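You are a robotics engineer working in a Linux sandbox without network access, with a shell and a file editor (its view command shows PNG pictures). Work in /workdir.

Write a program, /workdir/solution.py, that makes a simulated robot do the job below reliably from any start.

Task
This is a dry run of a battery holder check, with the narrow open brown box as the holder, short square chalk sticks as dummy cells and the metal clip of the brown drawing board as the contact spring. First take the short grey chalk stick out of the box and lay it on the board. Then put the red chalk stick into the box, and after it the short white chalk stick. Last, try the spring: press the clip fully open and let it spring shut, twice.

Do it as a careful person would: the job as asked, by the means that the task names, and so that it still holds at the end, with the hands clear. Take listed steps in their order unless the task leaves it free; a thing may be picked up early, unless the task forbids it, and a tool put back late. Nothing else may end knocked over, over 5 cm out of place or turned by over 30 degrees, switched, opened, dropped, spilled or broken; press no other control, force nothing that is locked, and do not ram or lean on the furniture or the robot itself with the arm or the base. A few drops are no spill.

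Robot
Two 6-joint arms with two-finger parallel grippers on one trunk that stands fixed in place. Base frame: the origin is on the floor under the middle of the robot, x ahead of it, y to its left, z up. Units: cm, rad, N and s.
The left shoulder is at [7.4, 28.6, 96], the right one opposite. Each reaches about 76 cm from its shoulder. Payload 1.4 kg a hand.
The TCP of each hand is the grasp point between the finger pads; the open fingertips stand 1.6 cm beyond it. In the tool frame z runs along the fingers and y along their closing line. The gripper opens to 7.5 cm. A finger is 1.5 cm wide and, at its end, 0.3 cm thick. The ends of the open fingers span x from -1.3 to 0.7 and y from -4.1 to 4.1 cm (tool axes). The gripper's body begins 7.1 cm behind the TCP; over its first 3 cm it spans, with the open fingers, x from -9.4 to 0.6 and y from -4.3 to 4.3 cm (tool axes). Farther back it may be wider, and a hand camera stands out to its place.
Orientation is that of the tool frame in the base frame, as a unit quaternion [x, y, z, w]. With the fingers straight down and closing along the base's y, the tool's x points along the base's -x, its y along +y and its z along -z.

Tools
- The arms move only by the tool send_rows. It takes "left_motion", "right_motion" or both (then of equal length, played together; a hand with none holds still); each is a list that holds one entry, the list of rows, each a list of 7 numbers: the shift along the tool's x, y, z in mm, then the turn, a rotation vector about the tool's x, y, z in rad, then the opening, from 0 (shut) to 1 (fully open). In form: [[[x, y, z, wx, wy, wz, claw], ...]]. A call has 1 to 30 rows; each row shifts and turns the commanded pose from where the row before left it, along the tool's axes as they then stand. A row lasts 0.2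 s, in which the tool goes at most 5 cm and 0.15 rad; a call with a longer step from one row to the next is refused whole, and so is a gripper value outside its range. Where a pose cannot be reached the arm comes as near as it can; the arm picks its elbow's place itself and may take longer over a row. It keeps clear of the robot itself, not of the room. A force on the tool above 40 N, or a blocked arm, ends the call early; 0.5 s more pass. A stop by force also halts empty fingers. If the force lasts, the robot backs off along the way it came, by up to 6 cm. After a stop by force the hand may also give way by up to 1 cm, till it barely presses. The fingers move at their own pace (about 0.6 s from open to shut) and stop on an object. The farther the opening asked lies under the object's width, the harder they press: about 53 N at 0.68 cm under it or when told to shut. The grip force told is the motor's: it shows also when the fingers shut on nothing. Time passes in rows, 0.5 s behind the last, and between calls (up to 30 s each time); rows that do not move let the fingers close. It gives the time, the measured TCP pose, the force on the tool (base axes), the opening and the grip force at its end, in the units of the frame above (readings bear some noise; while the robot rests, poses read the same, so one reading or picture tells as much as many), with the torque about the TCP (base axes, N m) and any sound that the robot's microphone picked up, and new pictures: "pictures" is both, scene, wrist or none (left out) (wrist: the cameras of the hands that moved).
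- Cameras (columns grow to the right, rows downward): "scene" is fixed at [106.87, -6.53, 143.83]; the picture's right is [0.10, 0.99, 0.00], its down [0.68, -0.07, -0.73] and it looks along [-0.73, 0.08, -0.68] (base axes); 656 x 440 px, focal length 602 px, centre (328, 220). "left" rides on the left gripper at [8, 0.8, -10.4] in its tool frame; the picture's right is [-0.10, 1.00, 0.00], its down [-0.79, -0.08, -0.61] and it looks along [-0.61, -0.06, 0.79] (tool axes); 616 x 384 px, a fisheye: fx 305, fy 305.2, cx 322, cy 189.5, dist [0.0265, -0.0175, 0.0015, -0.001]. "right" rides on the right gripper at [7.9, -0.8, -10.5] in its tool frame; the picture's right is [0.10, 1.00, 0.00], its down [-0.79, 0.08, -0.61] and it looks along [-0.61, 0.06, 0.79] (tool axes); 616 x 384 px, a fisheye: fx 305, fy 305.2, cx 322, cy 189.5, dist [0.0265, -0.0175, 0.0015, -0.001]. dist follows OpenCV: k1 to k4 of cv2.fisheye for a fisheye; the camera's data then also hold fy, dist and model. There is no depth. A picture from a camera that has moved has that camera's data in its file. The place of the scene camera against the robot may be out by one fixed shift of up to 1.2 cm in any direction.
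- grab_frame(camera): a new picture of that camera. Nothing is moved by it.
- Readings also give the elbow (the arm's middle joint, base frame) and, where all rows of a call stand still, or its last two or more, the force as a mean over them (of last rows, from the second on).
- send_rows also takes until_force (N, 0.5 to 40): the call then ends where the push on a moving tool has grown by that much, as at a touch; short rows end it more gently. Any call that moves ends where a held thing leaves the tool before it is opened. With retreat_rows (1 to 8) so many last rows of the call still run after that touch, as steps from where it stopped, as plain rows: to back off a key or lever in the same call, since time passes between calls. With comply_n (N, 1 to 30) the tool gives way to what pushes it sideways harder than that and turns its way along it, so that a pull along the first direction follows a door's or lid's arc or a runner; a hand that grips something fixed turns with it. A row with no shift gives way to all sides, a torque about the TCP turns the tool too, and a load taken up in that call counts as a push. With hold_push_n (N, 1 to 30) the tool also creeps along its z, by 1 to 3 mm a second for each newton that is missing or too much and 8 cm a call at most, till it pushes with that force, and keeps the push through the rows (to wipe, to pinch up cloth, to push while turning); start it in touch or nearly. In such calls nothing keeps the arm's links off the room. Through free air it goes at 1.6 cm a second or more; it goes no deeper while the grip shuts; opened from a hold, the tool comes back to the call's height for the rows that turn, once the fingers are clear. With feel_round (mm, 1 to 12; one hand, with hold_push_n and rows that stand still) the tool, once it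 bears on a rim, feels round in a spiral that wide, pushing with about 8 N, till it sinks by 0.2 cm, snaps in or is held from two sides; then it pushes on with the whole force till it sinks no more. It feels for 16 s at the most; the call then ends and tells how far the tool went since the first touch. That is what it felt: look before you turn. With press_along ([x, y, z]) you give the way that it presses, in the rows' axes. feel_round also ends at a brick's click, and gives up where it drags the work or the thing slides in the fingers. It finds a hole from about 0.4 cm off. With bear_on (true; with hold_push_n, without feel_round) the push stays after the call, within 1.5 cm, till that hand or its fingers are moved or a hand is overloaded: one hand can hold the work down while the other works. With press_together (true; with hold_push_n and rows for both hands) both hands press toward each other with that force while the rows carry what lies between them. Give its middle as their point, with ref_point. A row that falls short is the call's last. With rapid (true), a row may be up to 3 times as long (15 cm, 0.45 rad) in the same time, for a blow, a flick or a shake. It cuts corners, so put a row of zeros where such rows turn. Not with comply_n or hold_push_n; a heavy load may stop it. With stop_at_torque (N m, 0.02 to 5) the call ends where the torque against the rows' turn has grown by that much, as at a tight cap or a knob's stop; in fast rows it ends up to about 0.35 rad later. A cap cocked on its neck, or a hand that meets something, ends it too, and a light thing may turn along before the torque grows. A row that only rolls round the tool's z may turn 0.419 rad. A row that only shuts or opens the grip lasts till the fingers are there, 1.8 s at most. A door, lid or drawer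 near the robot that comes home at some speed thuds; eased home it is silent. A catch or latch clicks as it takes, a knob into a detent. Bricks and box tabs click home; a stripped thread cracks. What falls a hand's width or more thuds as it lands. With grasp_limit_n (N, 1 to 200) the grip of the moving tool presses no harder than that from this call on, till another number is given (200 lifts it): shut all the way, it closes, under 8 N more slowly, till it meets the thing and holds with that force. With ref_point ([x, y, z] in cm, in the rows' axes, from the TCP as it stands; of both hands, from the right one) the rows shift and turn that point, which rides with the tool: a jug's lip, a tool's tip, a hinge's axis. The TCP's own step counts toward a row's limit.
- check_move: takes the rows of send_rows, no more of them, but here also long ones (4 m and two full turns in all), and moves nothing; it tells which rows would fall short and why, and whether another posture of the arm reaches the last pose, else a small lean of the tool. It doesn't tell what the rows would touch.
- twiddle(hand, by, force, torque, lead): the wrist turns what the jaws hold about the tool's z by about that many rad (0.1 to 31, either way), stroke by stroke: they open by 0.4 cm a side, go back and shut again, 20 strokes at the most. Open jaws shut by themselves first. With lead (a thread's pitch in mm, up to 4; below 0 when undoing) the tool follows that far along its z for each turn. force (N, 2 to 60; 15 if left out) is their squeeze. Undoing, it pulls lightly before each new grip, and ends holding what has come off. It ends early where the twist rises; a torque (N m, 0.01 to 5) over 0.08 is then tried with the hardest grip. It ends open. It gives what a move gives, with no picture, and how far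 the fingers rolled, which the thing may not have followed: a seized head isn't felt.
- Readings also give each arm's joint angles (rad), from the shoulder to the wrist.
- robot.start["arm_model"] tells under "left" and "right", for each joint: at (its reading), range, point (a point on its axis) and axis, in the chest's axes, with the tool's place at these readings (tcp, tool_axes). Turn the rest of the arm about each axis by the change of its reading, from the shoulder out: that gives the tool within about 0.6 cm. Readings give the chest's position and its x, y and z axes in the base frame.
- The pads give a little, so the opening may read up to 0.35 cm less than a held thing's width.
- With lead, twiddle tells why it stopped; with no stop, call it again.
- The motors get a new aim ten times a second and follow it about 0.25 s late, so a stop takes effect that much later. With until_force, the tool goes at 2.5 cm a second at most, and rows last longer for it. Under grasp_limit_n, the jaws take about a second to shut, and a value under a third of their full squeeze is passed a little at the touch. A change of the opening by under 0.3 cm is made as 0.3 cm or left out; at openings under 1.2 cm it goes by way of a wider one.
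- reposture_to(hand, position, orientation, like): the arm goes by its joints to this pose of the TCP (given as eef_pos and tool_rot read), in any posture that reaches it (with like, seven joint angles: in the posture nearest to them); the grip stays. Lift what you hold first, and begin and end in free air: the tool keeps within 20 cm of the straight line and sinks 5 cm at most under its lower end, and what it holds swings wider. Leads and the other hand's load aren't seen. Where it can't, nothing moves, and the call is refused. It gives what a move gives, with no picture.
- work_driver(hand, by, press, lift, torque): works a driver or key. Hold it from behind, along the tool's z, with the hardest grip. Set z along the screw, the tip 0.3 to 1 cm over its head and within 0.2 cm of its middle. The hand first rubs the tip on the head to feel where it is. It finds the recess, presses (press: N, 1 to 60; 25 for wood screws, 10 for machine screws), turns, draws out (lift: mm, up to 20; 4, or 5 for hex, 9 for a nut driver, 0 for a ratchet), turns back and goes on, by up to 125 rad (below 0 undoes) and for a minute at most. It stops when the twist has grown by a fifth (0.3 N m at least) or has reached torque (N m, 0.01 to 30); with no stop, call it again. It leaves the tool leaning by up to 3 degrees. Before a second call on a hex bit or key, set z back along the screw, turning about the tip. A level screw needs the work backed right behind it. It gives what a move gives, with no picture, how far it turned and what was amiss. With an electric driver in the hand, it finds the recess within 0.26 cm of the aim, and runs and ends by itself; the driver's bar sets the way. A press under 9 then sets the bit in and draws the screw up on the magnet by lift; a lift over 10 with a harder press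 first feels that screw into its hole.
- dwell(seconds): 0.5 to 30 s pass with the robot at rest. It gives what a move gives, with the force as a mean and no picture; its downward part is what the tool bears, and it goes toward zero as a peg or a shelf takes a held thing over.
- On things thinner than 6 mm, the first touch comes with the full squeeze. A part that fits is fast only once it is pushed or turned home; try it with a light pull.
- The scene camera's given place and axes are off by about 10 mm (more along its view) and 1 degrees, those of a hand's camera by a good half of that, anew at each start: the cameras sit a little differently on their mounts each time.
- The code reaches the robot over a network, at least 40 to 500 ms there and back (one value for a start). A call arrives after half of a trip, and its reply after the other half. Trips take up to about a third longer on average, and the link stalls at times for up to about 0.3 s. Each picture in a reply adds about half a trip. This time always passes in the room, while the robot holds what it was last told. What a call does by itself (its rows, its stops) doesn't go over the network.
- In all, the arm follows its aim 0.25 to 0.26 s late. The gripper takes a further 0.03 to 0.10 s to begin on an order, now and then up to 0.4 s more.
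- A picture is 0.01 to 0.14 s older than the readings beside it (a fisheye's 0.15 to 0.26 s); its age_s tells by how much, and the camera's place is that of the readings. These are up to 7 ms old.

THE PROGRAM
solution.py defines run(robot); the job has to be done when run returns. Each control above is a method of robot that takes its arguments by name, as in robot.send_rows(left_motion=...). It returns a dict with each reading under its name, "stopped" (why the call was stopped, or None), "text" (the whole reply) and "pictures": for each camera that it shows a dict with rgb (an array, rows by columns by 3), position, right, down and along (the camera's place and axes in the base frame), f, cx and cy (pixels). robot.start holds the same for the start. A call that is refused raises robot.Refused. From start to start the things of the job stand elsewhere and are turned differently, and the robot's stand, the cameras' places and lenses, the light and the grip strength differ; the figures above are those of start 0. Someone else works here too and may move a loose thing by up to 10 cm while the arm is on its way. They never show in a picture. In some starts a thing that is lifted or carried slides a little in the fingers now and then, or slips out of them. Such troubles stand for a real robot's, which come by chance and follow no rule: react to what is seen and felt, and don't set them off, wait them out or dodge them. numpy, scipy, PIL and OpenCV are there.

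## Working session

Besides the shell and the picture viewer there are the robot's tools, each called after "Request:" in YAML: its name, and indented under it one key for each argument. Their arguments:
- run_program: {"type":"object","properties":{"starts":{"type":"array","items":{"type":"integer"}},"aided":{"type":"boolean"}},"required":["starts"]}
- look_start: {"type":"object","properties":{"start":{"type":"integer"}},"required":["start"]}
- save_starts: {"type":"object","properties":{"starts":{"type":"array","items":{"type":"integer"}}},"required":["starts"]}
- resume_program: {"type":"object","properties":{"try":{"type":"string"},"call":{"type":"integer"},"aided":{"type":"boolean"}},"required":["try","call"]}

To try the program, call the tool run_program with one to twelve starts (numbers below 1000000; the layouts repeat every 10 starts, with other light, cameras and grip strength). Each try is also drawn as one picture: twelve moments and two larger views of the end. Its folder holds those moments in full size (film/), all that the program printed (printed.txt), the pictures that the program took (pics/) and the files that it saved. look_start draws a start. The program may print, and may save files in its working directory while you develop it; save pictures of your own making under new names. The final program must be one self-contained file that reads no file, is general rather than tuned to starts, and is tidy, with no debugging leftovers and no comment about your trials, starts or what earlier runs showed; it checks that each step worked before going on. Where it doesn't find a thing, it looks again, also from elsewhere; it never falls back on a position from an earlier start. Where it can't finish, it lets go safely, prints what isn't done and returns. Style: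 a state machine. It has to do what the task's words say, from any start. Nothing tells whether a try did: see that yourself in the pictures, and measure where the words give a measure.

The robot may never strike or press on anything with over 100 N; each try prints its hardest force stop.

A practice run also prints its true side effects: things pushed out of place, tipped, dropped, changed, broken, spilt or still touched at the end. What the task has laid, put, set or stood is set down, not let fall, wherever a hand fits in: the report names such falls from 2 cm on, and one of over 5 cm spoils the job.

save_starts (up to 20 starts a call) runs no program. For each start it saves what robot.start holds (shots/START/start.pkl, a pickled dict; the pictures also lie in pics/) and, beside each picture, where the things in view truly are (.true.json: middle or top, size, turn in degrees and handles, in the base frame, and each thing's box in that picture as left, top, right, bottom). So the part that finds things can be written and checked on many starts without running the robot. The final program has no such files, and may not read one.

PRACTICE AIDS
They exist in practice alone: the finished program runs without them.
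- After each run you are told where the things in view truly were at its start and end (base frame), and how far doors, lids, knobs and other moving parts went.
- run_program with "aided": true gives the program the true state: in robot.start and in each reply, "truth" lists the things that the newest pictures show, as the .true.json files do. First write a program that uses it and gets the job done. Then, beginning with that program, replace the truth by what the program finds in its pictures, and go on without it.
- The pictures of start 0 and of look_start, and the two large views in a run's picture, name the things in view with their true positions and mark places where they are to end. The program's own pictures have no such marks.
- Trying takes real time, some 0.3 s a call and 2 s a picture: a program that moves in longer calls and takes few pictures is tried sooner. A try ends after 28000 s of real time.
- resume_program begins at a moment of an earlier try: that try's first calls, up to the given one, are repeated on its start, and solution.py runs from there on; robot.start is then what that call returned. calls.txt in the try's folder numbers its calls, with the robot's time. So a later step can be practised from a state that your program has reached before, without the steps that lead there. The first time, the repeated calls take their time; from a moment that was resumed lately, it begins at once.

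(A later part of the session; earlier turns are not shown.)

View /workdir/tmp/clips.png

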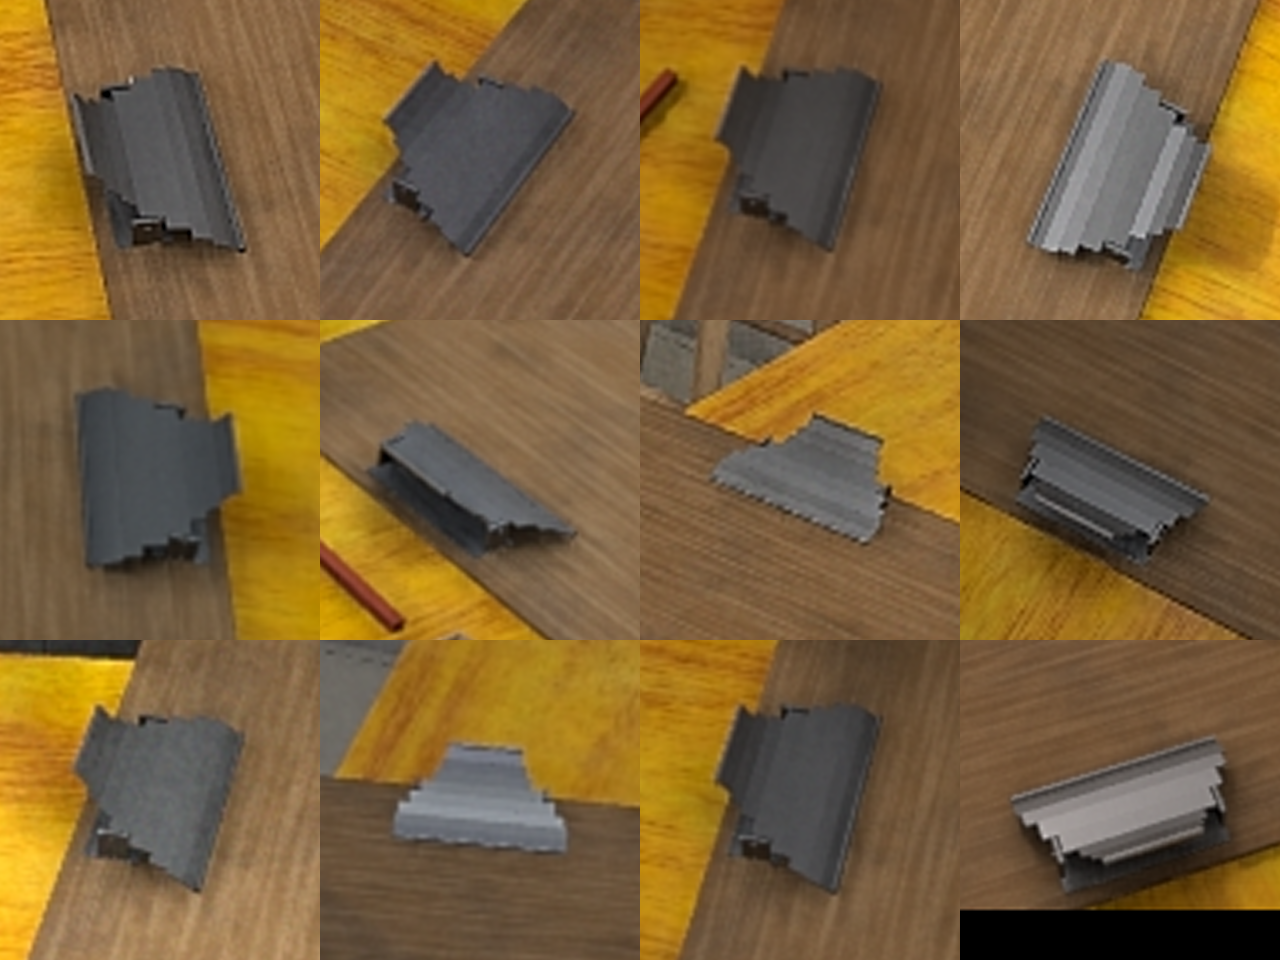

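View /workdir/tmp/wr.png

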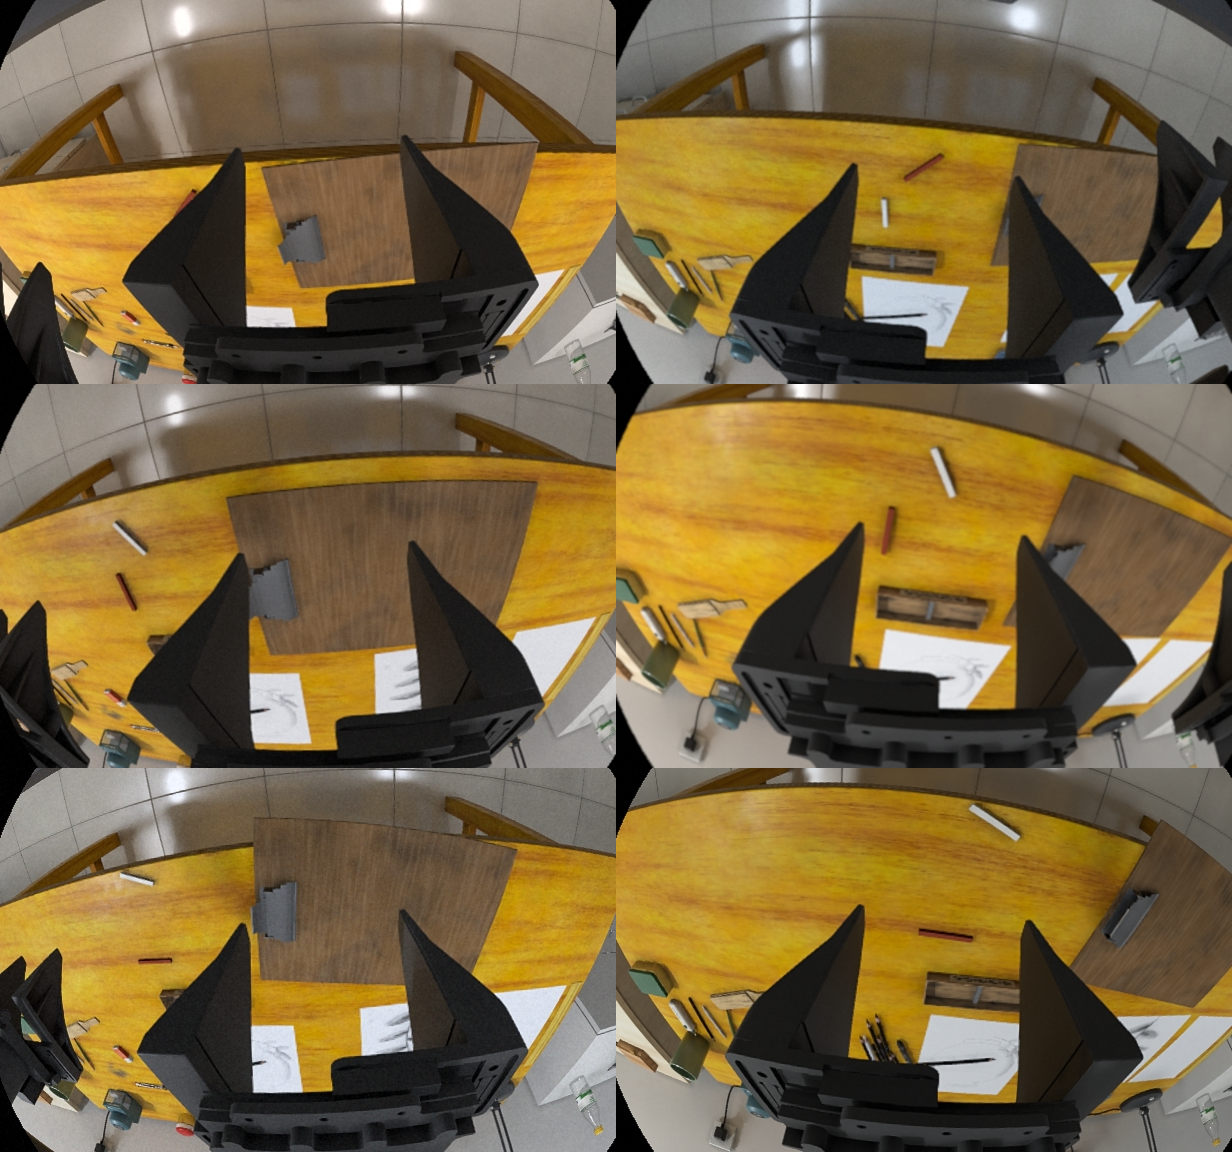

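```bash
mkdir -p /workdir/dev; cd /workdir; cat > dev/base.py <<'EOF'
import pickle, time
import numpy as np, cv2
from scipy.spatial.transform import Rotation as Rot

def down(yaw):
    return Rot.from_rotvec([0,0,yaw]).as_matrix() @ np.diag([-1.,1.,-1.])

class Arm:
    def __init__(s, robot, side, log):
        s.robot=robot; s.side=side; s.log=log
        s.r=robot.start
        s.p=np.array(s.r[side+'_eef_pos'],float); s.R=Rot.from_quat(s.r[side+'_tool_rot']).as_matrix(); s.g=1.0
    def meas(s):
        return np.array(s.r[s.side+'_eef_pos'],float), Rot.from_quat(s.r[s.side+'_tool_rot']).as_matrix()
    def rows(s,p,R,g,step=3.0,turn=0.12,hold=0):
        rv=Rot.from_matrix(s.R.T@R).as_rotvec(); d=np.array(p,float)-s.p
        n=int(max(1,np.ceil(np.linalg.norm(d)/step),np.ceil(np.linalg.norm(rv)/turn)))
        out=[];Rc=s.R.copy();dR=Rot.from_rotvec(rv/n).as_matrix()
        for i in range(n):
            out.append([*(Rc.T@d/n*10),*(rv/n),g]); Rc=Rc@dR
        out+= [[0,0,0,0,0,0,g]]*hold
        return [[float(x) for x in r] for r in out]
    def go(s,p=None,R=None,g=None,step=3.0,turn=0.12,hold=0,tag='',**kw):
        p=s.p if p is None else np.array(p,float); R=s.R if R is None else R; g=s.g if g is None else g
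        rows=s.rows(p,R,g,step,turn,hold)
        while rows:
            k=dict(kw)
            if len(rows)>30: k.pop('pictures',None)
            s.r=s.robot.send_rows(**{s.side+'_motion':[rows[:30]]},**k); rows=rows[30:]
        s.p=p.copy(); s.R=R.copy(); s.g=g
        mp,mR=s.meas()
        print(tag,'t',s.r['time_s'],'cmd',np.round(p,2),'err',np.round(mp-p,2),'rot',np.round(np.degrees(Rot.from_matrix(mR@R.T).as_rotvec()),2),'F',s.r[s.side+'_force'],'w',s.r[s.side+'_gripper_width'],s.r[s.side+'_grasp_force'],s.r['stopped'])
        s.log.append(dict(tag=tag,side=s.side,cmd=(p.copy(),R.copy(),g),r=dict(s.r)))
        return s.r
def thing(r,name,key='centre'):
    for t in r['truth']['things'] if isinstance(r['truth'],dict) else r['truth']:
        if t['name']==name and key in t: return t
EOF
cat > dev/e1.py <<'EOF'
def run(robot):
    log=[dict(tag='start',r=dict(robot.start))]
    print(type(robot.start['truth']), str(robot.start['truth'])[:600])
    a=Arm(robot,'right',log)
    b=Arm(robot,'left',log)
    b.go([28,35,98],down(0),tag='park')
    c=np.array(thing(robot.start,'white pastel stick')['centre'])
    r=a.go(c+[0,0,14],down(0),pictures='both',tag='hi')
    print(r['text'])
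    print(r.keys(), str(r['truth'])[:1500])
    a.go(tag='still',hold=2)
    a.go(c+[0,0,9],pictures='wrist',tag='mid')
    a.go(c+[0,0,5],pictures='wrist',tag='low')
    a.go(c+[0,0,5],g=0.4,hold=2,pictures='wrist',tag='low.4')
    a.go(c+[0,0,5],g=0.0,hold=2,pictures='wrist',tag='low0')
    a.go(g=1,hold=2)
    for ax in range(3):
        for sg in (1,-1):
            for k in range(5):
                d=np.zeros(3); d[ax]=0.2*sg
                a.go(a.p+d,tag=f'small{ax}')
    a.go(c+[5,0,9],pictures='wrist',tag='x+')
    a.go(c+[0,5,9],pictures='wrist',tag='y+')
    a.go(c+[-5,0,9],pictures='wrist',tag='x-')
    a.go(c+[0,-5,9],pictures='wrist',tag='y-')
    a.go(c+[0,0,9],down(1.2),pictures='wrist',tag='yaw+')
    a.go(c+[0,0,9],down(-1.2),pictures='wrist',tag='yaw-')
    c=np.array(thing(robot.start,'grey pastel stick')['centre'])
    a.go(c+[0,0,9],down(0),pictures='wrist',tag='box')
    a.go(c+[0,0,4.5],down(0),pictures='both',tag='box')
    pickle.dump(log,open('log.pkl','wb'))
EOF
cat dev/base.py dev/e1.py > solution.py
```

```text
(no output)
```

Request:
run_program:
  starts: [0]
  aided: true

```text
start 0: the program ran to its end; ended at 64 s after 46 calls; force stops 0; side effects: none; picture: runs/002_start0/film.png
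truly, at the start (base frame, cm): grey pastel stick middle [63.0, -19.0, 76.5], turned 0.0 degrees; drawing board top [49.8, 16.4, 76.4], turned -176.0 degrees; sanguine pastel stick middle [43.8, -15.2, 76.3], turned -47.0 degrees; willow box top [63.0, -19.0, 76.1], turned -90.0 degrees; white pastel stick middle [52.5, -20.3, 76.3], turned 3.0 degrees; drawing board clip middle [50.9, 1.0, 77.4], turned to -0.0 degrees (shut 0.0, open 32.0); drawing board middle [49.9, 15.2, 76.9], turned -176.0 degrees; willow charcoal box middle [63.0, -19.0, 76.9], turned -90.0 degrees
truly, at the end (base frame, cm): grey pastel stick middle [63.0, -19.0, 76.5], turned 0.0 degrees; drawing board top [49.8, 16.4, 76.4], turned -176.0 degrees; sanguine pastel stick middle [43.8, -15.2, 76.3], turned -47.0 degrees; willow box top [63.0, -19.0, 76.1], turned -90.0 degrees; white pastel stick middle [52.5, -20.3, 76.3], turned 3.0 degrees; drawing board clip middle [50.9, 1.0, 77.4], turned to -0.0 degrees (shut 0.0, open 32.0); willow charcoal box middle [63.0, -19.0, 76.9], turned -90.0 degrees; pot sketch middle [85.2, -15.1, 76.0], its own corners [[70.9, -3.9, 76.0], [69.9, -24.9, 76.0], [99.6, -26.2, 76.0], [100.5, -5.3, 76.0]], 100% lying open; drawing board middle [49.9, 15.2, 76.9], turned -176.0 degrees; vinyl eraser middle [81.0, -48.0, 76.6], turned 15.0 degrees; sandpaper block middle [72.0, -57.0, 76.4], turned -70.0 degrees
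truly, parts that move: drawing board clip turns from 0 (shut) to 32 (open) degrees: -0 at the start, -0 to -0 on the way, -0 at the end
 -19.9  81.3] err [-3.19  0.88  0.93] rot [ 0.11  0.11 -0.11] F [2.1, 1.2, -0.6] w 7.49 0.1 None
small1 t 34.8 cmd [ 52.5 -20.1  81.3] err [-3.24  0.94  0.8 ] rot [ 0.11  0.23 -0.23] F [5.3, 1.5, -0.9] w 7.49 0.1 None
small1 t 35.8 cmd [ 52.5 -20.3  81.3] err [-3.24  0.89  0.78] rot [ 0.    0.34 -0.34] F [7.9, 1.7, 0.2] w 7.49 0.1 None
small2 t 36.8 cmd [ 52.5 -20.3  81.5] err [-3.27  0.9   0.61] rot [ 0.    0.46 -0.34] F [3.9, 1.0, -0.6] w 7.49 0.0 None
small2 t 37.8 cmd [ 52.5 -20.3  81.7] err [-3.32  0.86  0.49] rot [ 0.    0.57 -0.23] F [-1.1, -0.2, -1.8] w 7.49 0.1 None
small2 t 38.8 cmd [ 52.5 -20.3  81.9] err [-3.43  0.81  0.45] rot [-0.11  0.92 -0.34] F [-0.4, 0.9, -2.3] w 7.49 0.1 None
small2 t 39.9 cmd [ 52.5 -20.3  82.1] err [-3.51  0.8   0.36] rot [-0.11  0.92 -0.23] F [-1.4, -0.6, -2.9] w 7.49 0.0 None
small2 t 40.9 cmd [ 52.5 -20.3  82.3] err [-3.48  0.81  0.29] rot [-0.11  1.03 -0.23] F [0.4, -0.6, -2.2] w 7.49 0.1 None
small2 t 42.0 cmd [ 52.5 -20.3  82.1] err [-3.44  0.78  0.49] rot [-0.11  0.92 -0.23] F [4.6, 1.5, -1.9] w 7.49 0.0 None
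small2 t 43.0 cmd [ 52.5 -20.3  81.9] err [-3.43  0.81  0.67] rot [-0.11  0.8  -0.23] F [2.6, 1.0, -1.4] w 7.49 0.0 None
small2 t 44.0 cmd [ 52.5 -20.3  81.7] err [-3.29  0.79  0.86] rot [ 0.    0.46 -0.23] F [8.6, 1.8, -1.1] w 7.49 0.0 None
small2 t 45.1 cmd [ 52.5 -20.3  81.5] err [-3.25  0.79  0.89] rot [ 0.    0.34 -0.23] F [5.8, 2.3, 0.6] w 7.49 0.0 None
small2 t 46.0 cmd [ 52.5 -20.3  81.3] err [-3.17  0.82  1.07] rot [ 0.11  0.11 -0.23] F [5.4, 1.2, 0.1] w 7.49 0.0 None
x+ t 47.5 cmd [ 57.5 -20.3  85.3] err [-4.76  0.91  0.57] rot [ 0.46 -1.26 -0.34] F [-2.9, -0.5, 1.1] w 7.49 0.1 None
y+ t 49.0 cmd [ 52.5 -15.3  85.3] err [-5.05  0.75 -0.67] rot [0.11 0.23 0.34] F [12.2, 3.6, 0.0] w 7.49 0.1 None
x- t 50.6 cmd [ 47.5 -20.3  85.3] err [-4.94  0.86 -0.6 ] rot [ 0.11  0.11 -0.11] F [8.6, 2.3, -0.8] w 7.49 0.1 None
y- t 52.3 cmd [ 52.5 -25.3  85.3] err [-5.02  0.74  0.06] rot [ 0.11 -0.8  -0.23] F [-8.4, -1.4, -3.0] w 7.49 0.1 None
yaw+ t 55.4 cmd [ 52.5 -20.3  85.3] err [-5.16  0.55 -0.59] rot [-0.    0.41 -0.36] F [-7.1, -2.2, -1.6] w 7.49 0.1 None
yaw- t 60.5 cmd [ 52.5 -20.3  85.3] err [-5.08  0.78 -0.6 ] rot [0.13 0.19 0.52] F [-3.3, -1.5, -0.4] w 7.49 0.1 None
box t 62.6 cmd [ 63.  -19.   85.5] err [-9.42 -0.03  0.37] rot [  0.81  -1.04 -29.65] F [-3.5, -1.3, 0.5] w 7.49 0.0 None
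box t 64.0 cmd [ 63. -19.  81.] err [-9.58 -0.03 -0.8 ] rot [  0.23   0.12 -29.66] F [11.2, 1.4, -2.1] w 7.49 0.1 None
```

```bash
cd /workdir; ls runs/002_start0 runs/002_start0/pics; head -c 9000 runs/002_start0/printed.txt; cat runs/002_start0/calls.txt | head -20
```

```text
runs/002_start0:
calls.txt
film
film.png
log.pkl
pics
printed.txt
solution.py

runs/002_start0/pics:
000_left.json
000_left.png
000_right.json
000_right.png
000_scene.json
000_scene.png
002_right.json
002_right.png
002_scene.json
002_scene.png
004_right.json
004_right.png
005_right.json
005_right.png
006_right.json
006_right.png
008_right.json
008_right.png
046_right.json
046_right.png
047_right.json
047_right.png
049_right.json
049_right.png
050_right.json
050_right.png
051_right.json
051_right.png
053_right.json
053_right.png
055_right.json
055_right.png
056_right.json
056_right.png
056_scene.json
056_scene.png
<class 'list'> [{'name': 'grey pastel stick', 'centre': [63.0, -19.0, 76.5], 'size': [4.7, 0.6, 0.6], 'yaw': 0.0, 'tilt': 0, 'foot_top_z': [76.1, 76.8]}, {'name': 'drawing board', 'top': [49.8, 16.4, 76.4], 'size': [24.4, 31.0], 'yaw': -176.0}, {'name': 'sanguine pastel stick', 'centre': [43.8, -15.2, 76.3], 'size': [6.5, 0.6, 0.6], 'yaw': -47.0, 'tilt': 0, 'foot_top_z': [76.0, 76.6]}, {'name': 'willow box', 'top': [63.0, -19.0, 76.1], 'size': [14.4, 4.4], 'yaw': -90.0}, {'name': 'white pastel stick', 'centre': [52.5, -20.3, 76.3], 'size': [5.6, 0.6, 0.6], 'yaw': 3.0, 'tilt': 0, 'foot_top_z': [76.0, 76.6]}, 
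park t 2.7 cmd [28. 35. 98.] err [-0.11 -0.05 -0.05] rot [ 0.34 -0.23  0.11] F [-3.7, -1.7, -2.4] w 7.49 0.1 None
hi t 5.2 cmd [ 52.5 -20.3  90.3] err [-3.09  0.81  1.27] rot [ 0.23 -0.57 -0.23] F [7.4, 2.4, 0.8] w 7.49 0.1 None
time_s: 5.2
left_eef_pos: [27.91, 34.94, 97.95]
left_tool_rot: [-0.001, 1.0, 0.003, 0.003]
left_force: [-2.4, -1.6, -1.7]
left_wrist_torque: [0.06, -0.02, 0.04]
left_gripper_width: 7.49
left_grasp_force: 0.0
left_joint angles: [-0.182, -0.023, 0.0, 1.85, 1.309, 1.578, -0.18]
left_elbow: [7.4, 30.2, 122.37]
right_eef_pos: [49.41, -19.49, 91.57]
right_tool_rot: [0.002, 1.0, 0.002, 0.005]
right_force: [7.4, 2.4, 0.8]
right_wrist_torque: [0.02, 0.07, 0.03]
right_gripper_width: 7.49
right_grasp_force: 0.1
right_joint angles: [0.216, 0.983, 0.0, 0.628, 1.52, 1.569, 0.218]
right_elbow: [29.4, -24.88, 110.6]
right hand out of reach, approached as far as the arm can: row 8 (row 8: joint 4 at its end (1 is at the shoulder); short by 0.7 cm and 0.0 rad)
right joints allow a turn about the tool's z of: [1.745, -2.269]
chest position: [0.02, -0.03, 96.01]
chest axes: [[1.0, 0.0, 0.0], [0.0, 1.0, 0.0], [0.0, 0.0, 1.0]]
dict_keys(['stopped', 'text', 'time_s', 'left_eef_pos', 'left_tool_rot', 'left_force', 'left_wrist_torque', 'left_gripper_width', 'left_grasp_force', 'left_joint angles', 'left_elbow', 'right_eef_pos', 'right_tool_rot', 'right_force', 'right_wrist_torque', 'right_gripper_width', 'right_grasp_force', 'right_joint angles', 'right_elbow', 'right hand out of reach, approached as far as the arm can', "right joints allow a turn about the tool's z of", 'chest position', 'chest axes', 'truth', 'pictures']) [{'name': 'grey pastel stick', 'centre': [63.0, -19.0, 76.5], 'size': [4.7, 0.6, 0.6], 'yaw': 0.0, 'tilt': 0, 'foot_top_z': [76.1, 76.8]}, {'name': 'drawing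 board', 'top': [49.8, 16.4, 76.4], 'size': [24.4, 31.0], 'yaw': -176.0}, {'name': 'sanguine pastel stick', 'centre': [43.8, -15.2, 76.3], 'size': [6.5, 0.6, 0.6], 'yaw': -47.0, 'tilt': 0, 'foot_top_z': [76.0, 76.6]}, {'name': 'willow box', 'top': [63.0, -19.0, 76.1], 'size': [14.4, 4.4], 'yaw': -90.0}, {'name': 'white pastel stick', 'centre': [52.5, -20.3, 76.3], 'size': [5.6, 0.6, 0.6], 'yaw': 3.0, 'tilt': 0, 'foot_top_z': [76.0, 76.6]}, {'name': 'drawing board clip', 'centre': [50.9, 1.0, 77.4], 'handles': [[51.1, -1.8, 78.8]], 'moves': 'turns', 'axis': [1.0, 0.07, 0.0], 'pivot': [51.0, -0.4, 77.4], 'now': -0.0, 'shut_open': [0.0, 32.0]}, {'name': 'willow charcoal box', 'centre': [63.0, -19.0, 76.9], 'size': [15.0, 5.0, 1.8], 'yaw': -90.0, 'tilt': 0, 'foot_top_z': [76.0, 77.8]}, {'name': 'drawing board', 'centre': [49.9, 15.2, 76.9], 'size': [25.0, 35.0, 1.8], 'yaw': -176.0, 'tilt': 0, 'foot_top_z': [76.0, 77.8]}, {'name': 'medium charcoal pencil', 'centre': [84.2, -18.6, 76.4], 'size': [15.9, 0.7, 0.7], 'yaw': 107.0, 'tilt': 0, 'foot_top_z': [76.0, 76.7]}, {'name': 'paper blending stump', 'centre': [83.6, -27.9, 76.6], 'size': [12.7, 1.1, 1.1], 'yaw': 17.0, 'tilt': 0, 'foot_top_z': [76.0, 77.1]}, {'name': 'pot sketch', 'centre': [85.2, -15.1, 76.0], 'corners': [[100.5, -5.3, 76.0], [70.9, -3.9, 76.0], [69.9, -24.9, 76.
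still t 6.9 cmd [ 52.5 -20.3  90.3] err [-3.14  0.79  1.19] rot [ 0.23 -0.34 -0.23] F [1.9, 0.5, 0.5] w 7.49 0.1 None
mid t 8.1 cmd [ 52.5 -20.3  85.3] err [-3.29  0.75  0.68] rot [ 0.11  0.34 -0.23] F [0.7, 0.5, -0.4] w 7.49 0.2 None
low t 9.5 cmd [ 52.5 -20.3  81.3] err [-2.96  0.88  1.78] rot [ 0.46 -1.15 -0.23] F [-2.0, -0.4, 0.5] w 7.49 0.0 None
low.4 t 11.5 cmd [ 52.5 -20.3  81.3] err [-3.02  0.88  1.66] rot [ 0.34 -0.92 -0.23] F [2.0, 0.9, 0.7] w 3.02 0.1 None
low0 t 13.3 cmd [ 52.5 -20.3  81.3] err [-3.09  0.81  1.57] rot [ 0.23 -0.69 -0.23] F [1.2, -0.1, 1.2] w 0.0 36.5 None
 t 15.3 cmd [ 52.5 -20.3  81.3] err [-3.11  0.78  1.56] rot [ 0.34 -0.69  0.  ] F [-1.9, -0.1, 1.1] w 7.49 0.1 None
small0 t 16.3 cmd [ 52.7 -20.3  81.3] err [-3.14  0.79  1.59] rot [ 0.34 -0.57  0.  ] F [-7.4, -2.2, -0.9] w 7.49 0.1 None
small0 t 17.3 cmd [ 52.9 -20.3  81.3] err [-3.11  0.79  1.63] rot [ 0.34 -0.69  0.  ] F [-8.1, -1.7, -0.5] w 7.49 0.0 None
small0 t 18.3 cmd [ 53.1 -20.3  81.3] err [-3.14  0.82  1.64] rot [ 0.34 -0.57  0.  ] F [-12.0, -2.4, -0.9] w 7.49 0.1 None
small0 t 19.4 cmd [ 53.3 -20.3  81.3] err [-3.1   0.85  1.58] rot [ 0.34 -0.57 -0.11] F [-7.6, -0.8, 0.3] w 7.49 0.1 None
small0 t 20.4 cmd [ 53.5 -20.3  81.3] err [-3.03  0.8   1.65] rot [ 0.23 -0.69 -0.23] F [0.2, 0.4, -0.5] w 7.49 0.1 None
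small0 t 21.5 cmd [ 53.3 -20.3  81.3] err [-3.03  0.79  1.38] rot [ 0.23 -0.34 -0.23] F [4.7, 1.9, 0.3] w 7.49 0.0 None
small0 t 22.5 cmd [ 53.1 -20.3  81.3] err [-3.3   0.78  0.8 ] rot [0.   0.46 0.  ] F [12.9, 3.2, -0.5] w 7.49 0.0 None
small0 t 23.5 cmd [ 52.9 -20.3  81.3] err [-3.35  0.69  0.74] rot [ 0.    0.57 -0.11] F [8.9, 2.9, -1.2] w 7.49 0.1 None
small0 t 24.5 cmd [ 52.7 -20.3  81.3] err [-3.28  0.68  0.65] rot [ 0.    0.57 -0.11] F [9.8, 1.9, 0.1] w 7.49 0.0 None
small0 t 25.5 cmd [ 52.5 -20.3  81.3] err [-3.31  0.7   0.67] rot [0.   0.57 0.  ] F [0.9, -0.9, -1.6] w 7.49 0.1 None
small1 t 26.6 cmd [ 52.5 -20.1  81.3] err [-3.32  0.58  0.7 ] rot [0.   0.57 0.  ] F [7.9, 1.8, -0.9] w 7.49 0.2 None
small1 t 27.6 cmd [ 52.5 -19.9  81.3] err [-3.37  0.52  0.67] rot [0.   0.57 0.  ] F [0.6, -0.4, -0.4] w 7.49 0.1 None
small1 t 28.6 cmd [ 52.5 -19.7  81.3] err [-3.39  0.52  0.69] rot [0.   0.57 0.  ] F [1.1, -0.6, -1.2] w 7.49 0.1 None
small1 t 29.6 cmd [ 52.5 -19.5  81.3] err [-3.31  0.49  0.87] rot [0.   0.46 0.11] F [-2.9, -1.6, -0.9] w 7.49 0.1 None
small1 t 30.7 cmd [ 52.5 -19.3  81.3] err [-3.25  0.51  0.92] rot [0.11 0.23 0.11] F [-2.3, -1.0, -1.3] w 7.49 0.2 None
small1 t 31.7 cmd [ 52.5 -19.5  81.3] err [-3.22  0.66  0.92] rot [0.11 0.23 0.  ] F [-0.7, -0.5, 0.2] w 7.49 0.0 None
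small1 t 32.7 cmd [ 52.5 -19.7  81.3] err [-3.22  0.77  0.96] rot [ 0.11  0.23 -0.11] F [0.4, -0.4, -0.5] w 7.49 0.0 None
small1 t 33.7 cmd [ 52.5 -19.9  81.3] err [-3.19  0.88  0.93] rot [ 0.11  0.11 -0.11] F [2.1, 1.2, -0.6] w 7.49 0.1 None
small1 t 34.8 cmd [ 52.5 -20.1  81.3] err [-3.24  0.94  0.8 ] rot [ 0.11  0.23 -0.23] F [5.3, 1.5, -0.9] w 7.49 0.1 None
small1 t 35.8 cmd [ 52.5 -20.3  81.3] err [-3.24  0.89  0.78] rot [ 0.    0.34 -0.34] F [7.9, 1.7, 0.2] w 7.49 0.1 None
small2 t 36.8 cmd [ 52.5 -20.3  81.5] err [-3.27  0.9   0.61] rot [ 0.    0.46 -0.34] F [3.9, 1.0, -0.6] w 7.49 0.0 None
small2 t 37.8 cmd [ 52.5 -20.3  81.7] err [-3.32  0.86  0.49] rot [ 0.    0.57 -0.23] F [-1.1, -0.2, -1.8] w 7.49 0.1 None
small2 t 38.8 cmd [ 52.5 -20.3  81.9] err [-3.43  0.81  0.45] rot [-0.11  0.92 -0.34] F [-0.4, 0.9, -2.3] w 7.49 0.1 None
small2 t 39.9 cmd [ 52.5 -20.3  82.1] err [-3.51  0.8   0.36] rot [-0.11  0.92 -0.23] F [-1.4, -0.6, -2.9] w 7.49 0.0 None
small2 t 40.9 cmd [ 52.5 -20.3  82.3] err [-3.48  0.81  0.29] rot [-0.11  1.03 -0.23] F [0.4, -0.6, -2.2] w 7.49 0.1 None
small2 t 42.0 cmd [ 52.5 -20.3  82.1] err [-3.44  0.78  0.49] rot [-0.11  0.92 -0.23] F [4.6, 1.5, -1.9] w 7.49 0.0 None
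small2 t 43.0 cmd [ 52.5 -20.3  81.9] err [-3.43  0.81  0.67] rot [-0.11  0.8  -0.23] F [2.6, 1.0, -1.4] w 7.49 0.0 None
small2 t 44.0 cmd [ 52.5 -20.3  81.7] err [-3.29  0.79  0.86] rot [ 0.    0.46 -0.23] F [8.6, 1.8, -1.1] w 7.49 0.0 None
small2 t 45.1 cmd [ 52.5 -20.3  81.5] err [-3.25  0.79  0.89] rot [ 0.    0.34 -0.23] F [5.8, 2.3, 0.6] w 7.49 0.0 None
small2 t 46.0 cmd [ 52.5 -20.3  81.3] err [-3.17  0.82  1.07] rot [ 0.11  0.11 -0.23] F [5.4, 1.2, 0.1] w 7.49 0.0 None
x+ t 47.5 cmd [ 57.5 -20.3  85.3] err [-4.76  0.91  0.57] rot [ 0.46 -1.26 -0.34] F [-2.9, -0.5, 1.1] w 7.49 0.1 None
y+ t 49.0 cmd [ 52.5 -15.3  85.3] err [-5.05  0.75 -0.67] rot [0.11 0.23 0.34] F [12.2, 3.6, 0.0] w 7.49 0.1 None
x- t 50.6 cmd [ 47.5 -20.3  85.3] err [-4.94  0.86 -0.6 ] rot [ 0.11  0.11 -0.11] F [8.6, 2.3, -0.8] w 7.49 0.1 None
y- t 52.3 cmd [ 52.5 -25.3  85.3] err [-5.02  0.74  0.06] rot [ 0.11 -0.8  -0.23] F [-8.4, -1.4, -3.0] w 7.49 0.1 None
yaw+ t 55.4 cmd [ 52.5 -20.3  85.3] err [-5.16  0.55 -0.59] rot [-0.    0.41 -0.36] F [-7.1, -2.2, -1.6] w 7.49 0.1 None
yaw- t 60.5 cmd [ 52.5 -20.3  85.3] err [-5.08  0.78 -0.6 ] rot [0.13 0.19 0.52] F [-3.3, -1.5, -0.4] w 7.49 0.1 None
box t 62.6 cmd [ 63.  -19.   85.5] err [-9.42 -0.03  0.37] rot [  0.81  -1.04 -29.65] F [-3.5, -1.3, 0.5] w 7.49 0.0 None
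box t 64.0 cmd [ 63. -19.  81.] err [-9.58 -0.03 -0.8 ] rot [  0.23   1 2.7 s send_rows
2 5.2 s send_rows
3 6.9 s send_rows
4 8.1 s send_rows
5 9.5 s send_rows
6 11.5 s send_rows
7 13.3 s send_rows
8 15.3 s send_rows
9 16.3 s send_rows
10 17.3 s send_rows
11 18.3 s send_rows
12 19.4 s send_rows
13 20.4 s send_rows
14 21.5 s send_rows
15 22.5 s send_rows
16 23.5 s send_rows
17 24.5 s send_rows
18 25.5 s send_rows
19 26.6 s send_rows
20 27.6 s send_rows
```

View /workdir/runs/002_start0/film.png

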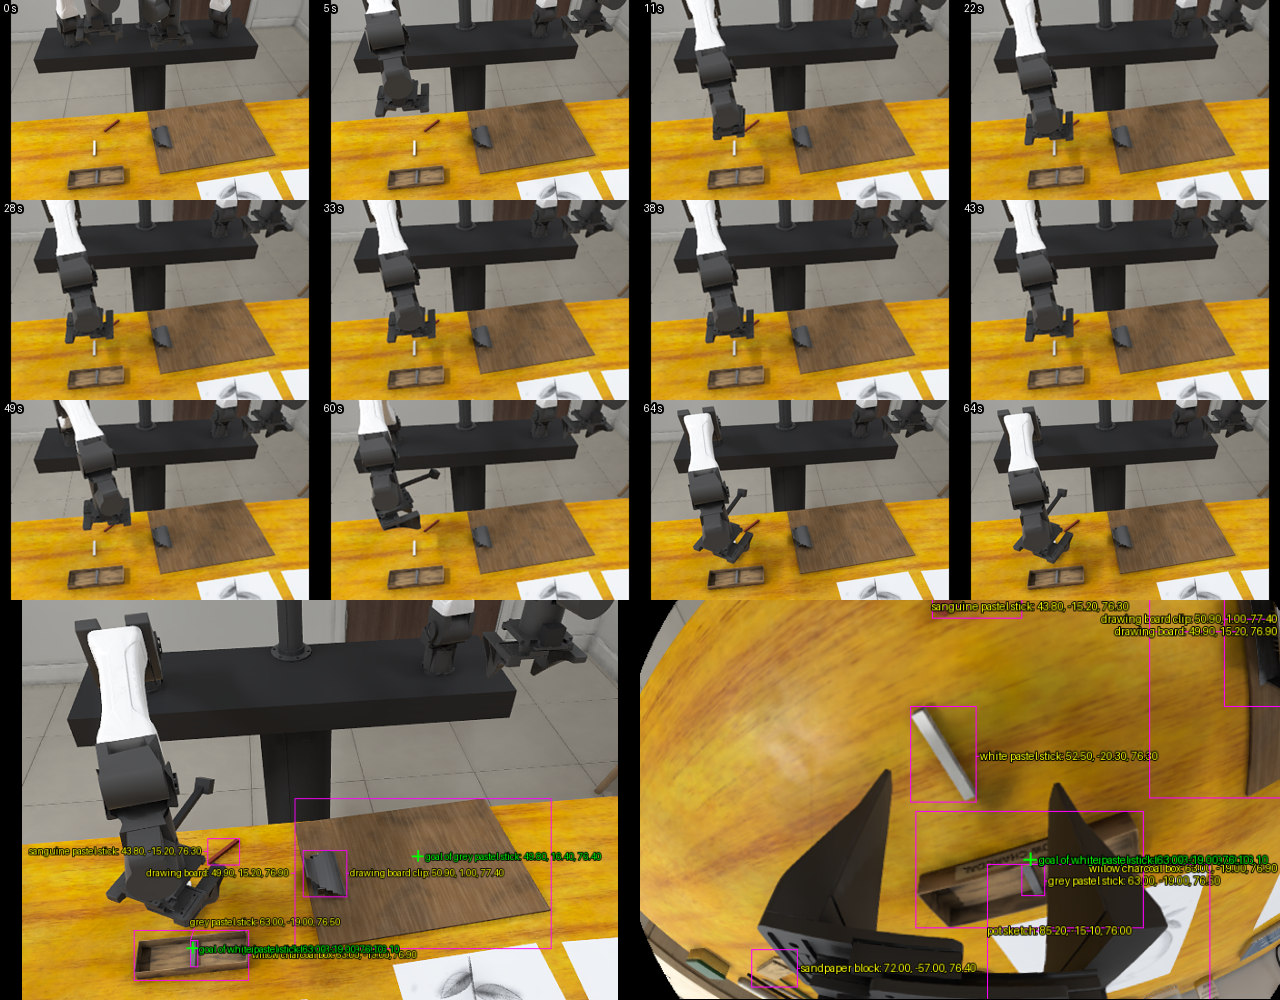

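```bash
cd /workdir; cat > dev/kin.py <<'EOF'
import numpy as np
from scipy.spatial.transform import Rotation as Rot
def rotvec(v):
    return Rot.from_rotvec(v).as_matrix()
class Kin:
    def __init__(s,start,side):
        m=start['arm_model'][side]
        s.idx=[i for i in range(7) if np.linalg.norm(m['axis'][i])>0.5]
        C=np.array(start['chest axes'],float).T; o=np.array(start['chest position'],float)
        s.at=np.array(m['at'])[s.idx]; s.lim=np.array(m['range'])[s.idx]
        s.pt=np.array(m['point'])[s.idx]@C.T+o; s.ax=np.array(m['axis'])[s.idx]@C.T
        s.ax/=np.linalg.norm(s.ax,axis=1)[:,None]
        s.tcp=C@np.array(m['tcp'])+o; s.R0=Rot.from_matrix(C@np.array(m['tool_axes']).T).as_matrix()
    def fk(s,q,full=False):
        R=np.eye(3); t=np.zeros(3); A=[];P=[]
        Rs=rotvec(s.ax*(q-s.at)[:,None])
        for i in range(6):
            A.append(R@s.ax[i]); P.append(R@s.pt[i]+t)
            t=t+R@(s.pt[i]-Rs[i]@s.pt[i]); R=R@Rs[i]
        p=R@s.tcp+t
        if full: return p,R@s.R0,np.array(A),np.array(P)
        return p,R@s.R0
    def ik(s,p,R,q=None,margin=0.03):
        q=s.at.copy() if q is None else q.copy()
        for it in range(60):
            pp,RR,A,P=s.fk(q,True)
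            e=np.r_[p-pp,20*Rot.from_matrix(R@RR.T).as_rotvec()]
            if np.linalg.norm(e)<0.02: return q
            J=np.vstack([np.cross(A,pp-P).T,20*A.T])
            dq=np.linalg.solve(J.T@J+0.5*np.eye(6),J.T@e)
            dq*=min(1,0.4/np.abs(dq).max())
            q=np.clip(q+dq,s.lim[:,0]+margin,s.lim[:,1]-margin)
        return None
def down(yaw):
    return rotvec([0,0,yaw]) @ np.diag([-1.,1.,-1.])
def leaned(yaw,lean,bearing):
    return rotvec(lean*np.array([np.sin(bearing),-np.cos(bearing),0]))@down(yaw)
EOF
cat > dev/t1.py <<'EOF'
import sys; sys.path.insert(0,'dev')
from kin import *
import pickle
st=pickle.load(open('shots/0/start.pkl','rb'))
k=Kin(st,'right')
log=pickle.load(open('runs/002_start0/log.pkl','rb'))
for l in log[1:50:6]:
    r=l['r']; q=np.array(r['right_joint angles'])[k.idx]; p,R=k.fk(q)
    print(np.round(p-r['right_eef_pos'],2),np.round(np.degrees(Rot.from_matrix(R@Rot.from_quat(r['right_tool_rot']).as_matrix().T).as_rotvec()),2))
print('min lean (radial) by radius & yaw rel. to bearing')
for z in (77.6,82,88):
  print('z',z)
  for rad in (30,35,40,45,48,51,54,57,60,63,66):
    b=0.3; p=np.array([6+rad*np.cos(b),-30+rad*np.sin(b),z]); out=[]
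    for yaw in (-110,-90,-60,-30,0,30,60,90,110):
        for lean in range(0,60,2):
            q=k.ik(p,leaned(b+np.radians(yaw),np.radians(lean),b))
            if q is not None and q[2]>0.35: break
        out.append(lean)
    print(rad,out)
EOF
python3 dev/t1.py
```

```text
[ 0.01 -0.02 -0.01] [ 0.07 -0.07 -0.01]
[ 0.05 -0.02  0.  ] [ 0.16 -0.09  0.05]
[ 0.06 -0.08  0.02] [ 0.15 -0.09 -0.01]
[ 0.02 -0.05 -0.03] [-0.03  0.03  0.05]
[ 0.02 -0.06 -0.03] [-0.06 -0.02 -0.01]
[ 0.01 -0.08 -0.  ] [ 0.02 -0.04 -0.01]
[ 0.03 -0.02  0.06] [ 0.03 -0.02 -0.01]
[ 0.03 -0.06  0.02] [-0.04  0.02  0.  ]
min lean (radial) by radius & yaw rel. to bearing
z 77.6
30 [0, 0, 0, 0, 0, 0, 0, 0, 0]
35 [0, 0, 0, 0, 0, 0, 0, 0, 0]
40 [0, 0, 0, 0, 0, 0, 0, 0, 0]
45 [0, 0, 0, 0, 0, 0, 0, 0, 0]
48 [0, 0, 0, 0, 0, 0, 0, 0, 0]
51 [0, 0, 2, 4, 6, 4, 2, 0, 0]
54 [0, 4, 8, 12, 14, 12, 8, 4, 0]
57 [6, 10, 16, 18, 20, 18, 16, 10, 6]
60 [14, 18, 22, 26, 28, 26, 22, 18, 14]
63 [22, 24, 30, 34, 34, 34, 30, 24, 22]
66 [30, 32, 38, 42, 42, 40, 38, 32, 30]
z 82
30 [0, 0, 0, 0, 0, 0, 0, 0, 0]
35 [0, 0, 0, 0, 0, 0, 0, 0, 0]
40 [0, 0, 0, 0, 0, 0, 0, 0, 0]
45 [0, 0, 0, 0, 0, 0, 0, 0, 0]
48 [0, 0, 0, 0, 0, 0, 0, 0, 0]
51 [0, 0, 2, 6, 8, 6, 2, 0, 0]
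54 [2, 4, 10, 14, 14, 14, 10, 4, 2]
57 [8, 12, 16, 20, 22, 20, 16, 12, 8]
60 [16, 18, 24, 28, 28, 28, 24, 18, 16]
63 [22, 26, 32, 34, 36, 34, 32, 26, 22]
66 [30, 34, 38, 42, 44, 42, 38, 34, 30]
z 88
30 [0, 0, 0, 0, 0, 0, 0, 0, 0]
35 [0, 0, 0, 0, 0, 0, 0, 0, 0]
40 [0, 0, 0, 0, 0, 0, 0, 0, 0]
45 [0, 0, 0, 0, 0, 0, 0, 0, 0]
48 [0, 0, 0, 4, 4, 4, 0, 0, 0]
51 [0, 2, 6, 10, 12, 10, 6, 2, 0]
54 [4, 8, 14, 18, 18, 18, 14, 8, 4]
57 [12, 16, 20, 24, 26, 24, 20, 16, 12]
60 [18, 22, 28, 30, 32, 30, 28, 22, 18]
63 [26, 30, 34, 38, 38, 38, 34, 30, 26]
66 [32, 36, 42, 44, 46, 44, 42, 36, 32]
```

```bash
cd /workdir; python3 -c "
import cv2, numpy as np
a=[cv2.imread(f'runs/002_start0/pics/{n}_right.png') for n in ('002','005','006','008','051','056')]
cv2.imwrite('tmp/wr.png',np.vstack([np.hstack(a[i:i+2]) for i in (0,2,4)]))
"
```

```text
(no output)
```

View /workdir/tmp/wr.png

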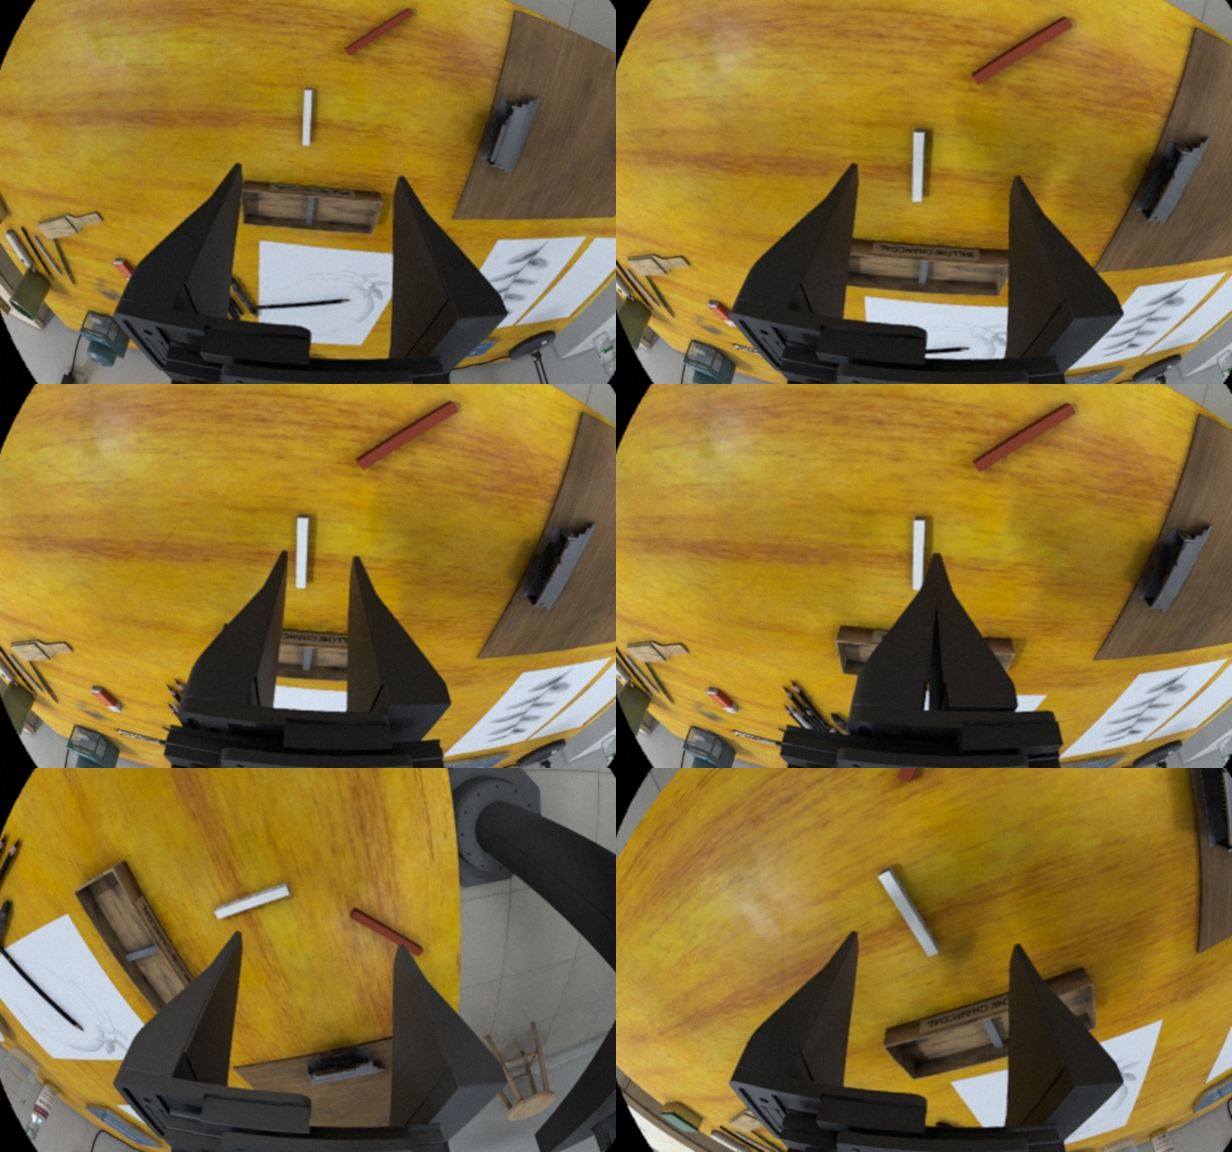

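```bash
cd /workdir; cat > dev/cam.py <<'EOF'
import numpy as np, itertools
from scipy.spatial.transform import Rotation as Rot
from scipy.optimize import least_squares
def cam_pose(pic):
    R=Rot.from_matrix(np.array([pic['right'],pic['down'],pic['along']]).T).as_matrix()
    return np.array(pic['position'],float),R
def project(pic,p,R,X):
    c=(np.asarray(X)-p)@R
    if pic.get('model')=='fisheye':
        r=np.hypot(c[...,0],c[...,1]); th=np.arctan2(r,c[...,2]); k=pic['dist']; t2=th*th
        d=th*(1+t2*(k[0]+t2*(k[1]+t2*(k[2]+t2*k[3]))))/np.maximum(r,1e-9)
        return np.stack([pic['cx']+pic['f']*d*c[...,0],pic['cy']+pic['fy']*d*c[...,1]],-1)
    return np.stack([pic['cx']+pic['f']*c[...,0]/c[...,2],pic['cy']+pic['f']*c[...,1]/c[...,2]],-1)
def corners(t):
    R=Rot.from_euler('z',t['yaw'],degrees=True).as_matrix()
    return np.array(list(itertools.product((-.5,.5),repeat=3)))*t['size']@R.T+t['centre']
def true_pose(pic,truth,verbose=False):
    p0,R0=cam_pose(pic); H,W=pic['rgb'].shape[:2]
    T=[t for t in truth if 'box' in t and 'size' in t and len(t['size'])==3 and t.get('tilt',0)==0 and 'pencil' not in t['name']]
    def res(x):
        p=p0+x[:3]; R=Rot.from_rotvec(x[3:]).as_matrix()@R0; out=[]
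        for t in T:
            uv=project(pic,p,R,corners(t)); b=np.r_[uv.min(0),uv.max(0)]
            w=np.array([1<t['box'][0],1<t['box'][1],t['box'][2]<W-2,t['box'][3]<H-2])*1.0
            out.append((b-t['box'])*w)
        return np.concatenate(out+[x[:3]*0.1])
    s=least_squares(res,np.zeros(6),loss='soft_l1')
    if verbose:
        for t,r in zip(T,s.fun[:-3].reshape(-1,4)): print('    ',t['name'],np.round(r,1))
    return p0+s.x[:3],Rot.from_rotvec(s.x[3:]).as_matrix()@R0,s.x,np.median(np.abs(s.fun))
EOF
cat > dev/t2.py <<'EOF'
import sys; sys.path.insert(0,'dev')
from cam import *
import pickle
log=pickle.load(open('runs/002_start0/log.pkl','rb'))
for i,l in enumerate(log):
    r=l['r']
    if 'pictures' in r and list(r['pictures'])==['right']:
        p,R,x,e=true_pose(r['pictures']['right'],r['truth'],i in (4,))
        print(l['tag'],np.round(x[:3],2),np.round(np.degrees(x[3:]),2),round(e,2))
EOF
python3 dev/t2.py
```

```text
mid [0. 0. 0.] [0. 0. 0.] 0.0
low [0. 0. 0.] [0. 0. 0.] 0.0
low.4 [0. 0. 0.] [0. 0. 0.] 0.0
low0 [0. 0. 0.] [0. 0. 0.] 0.0
x+ [0. 0. 0.] [0. 0. 0.] 0.0
y+ [0. 0. 0.] [0. 0. 0.] 0.0
x- [0. 0. 0.] [0. 0. 0.] 0.0
y- [0. 0. 0.] [0. 0. 0.] 0.0
yaw+ [0. 0. 0.] [0. 0. 0.] 0.0
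yaw- [0. 0. 0.] [0. 0. 0.] 0.0
box [0. 0. 0.] [0. 0. 0.] 0.0
```

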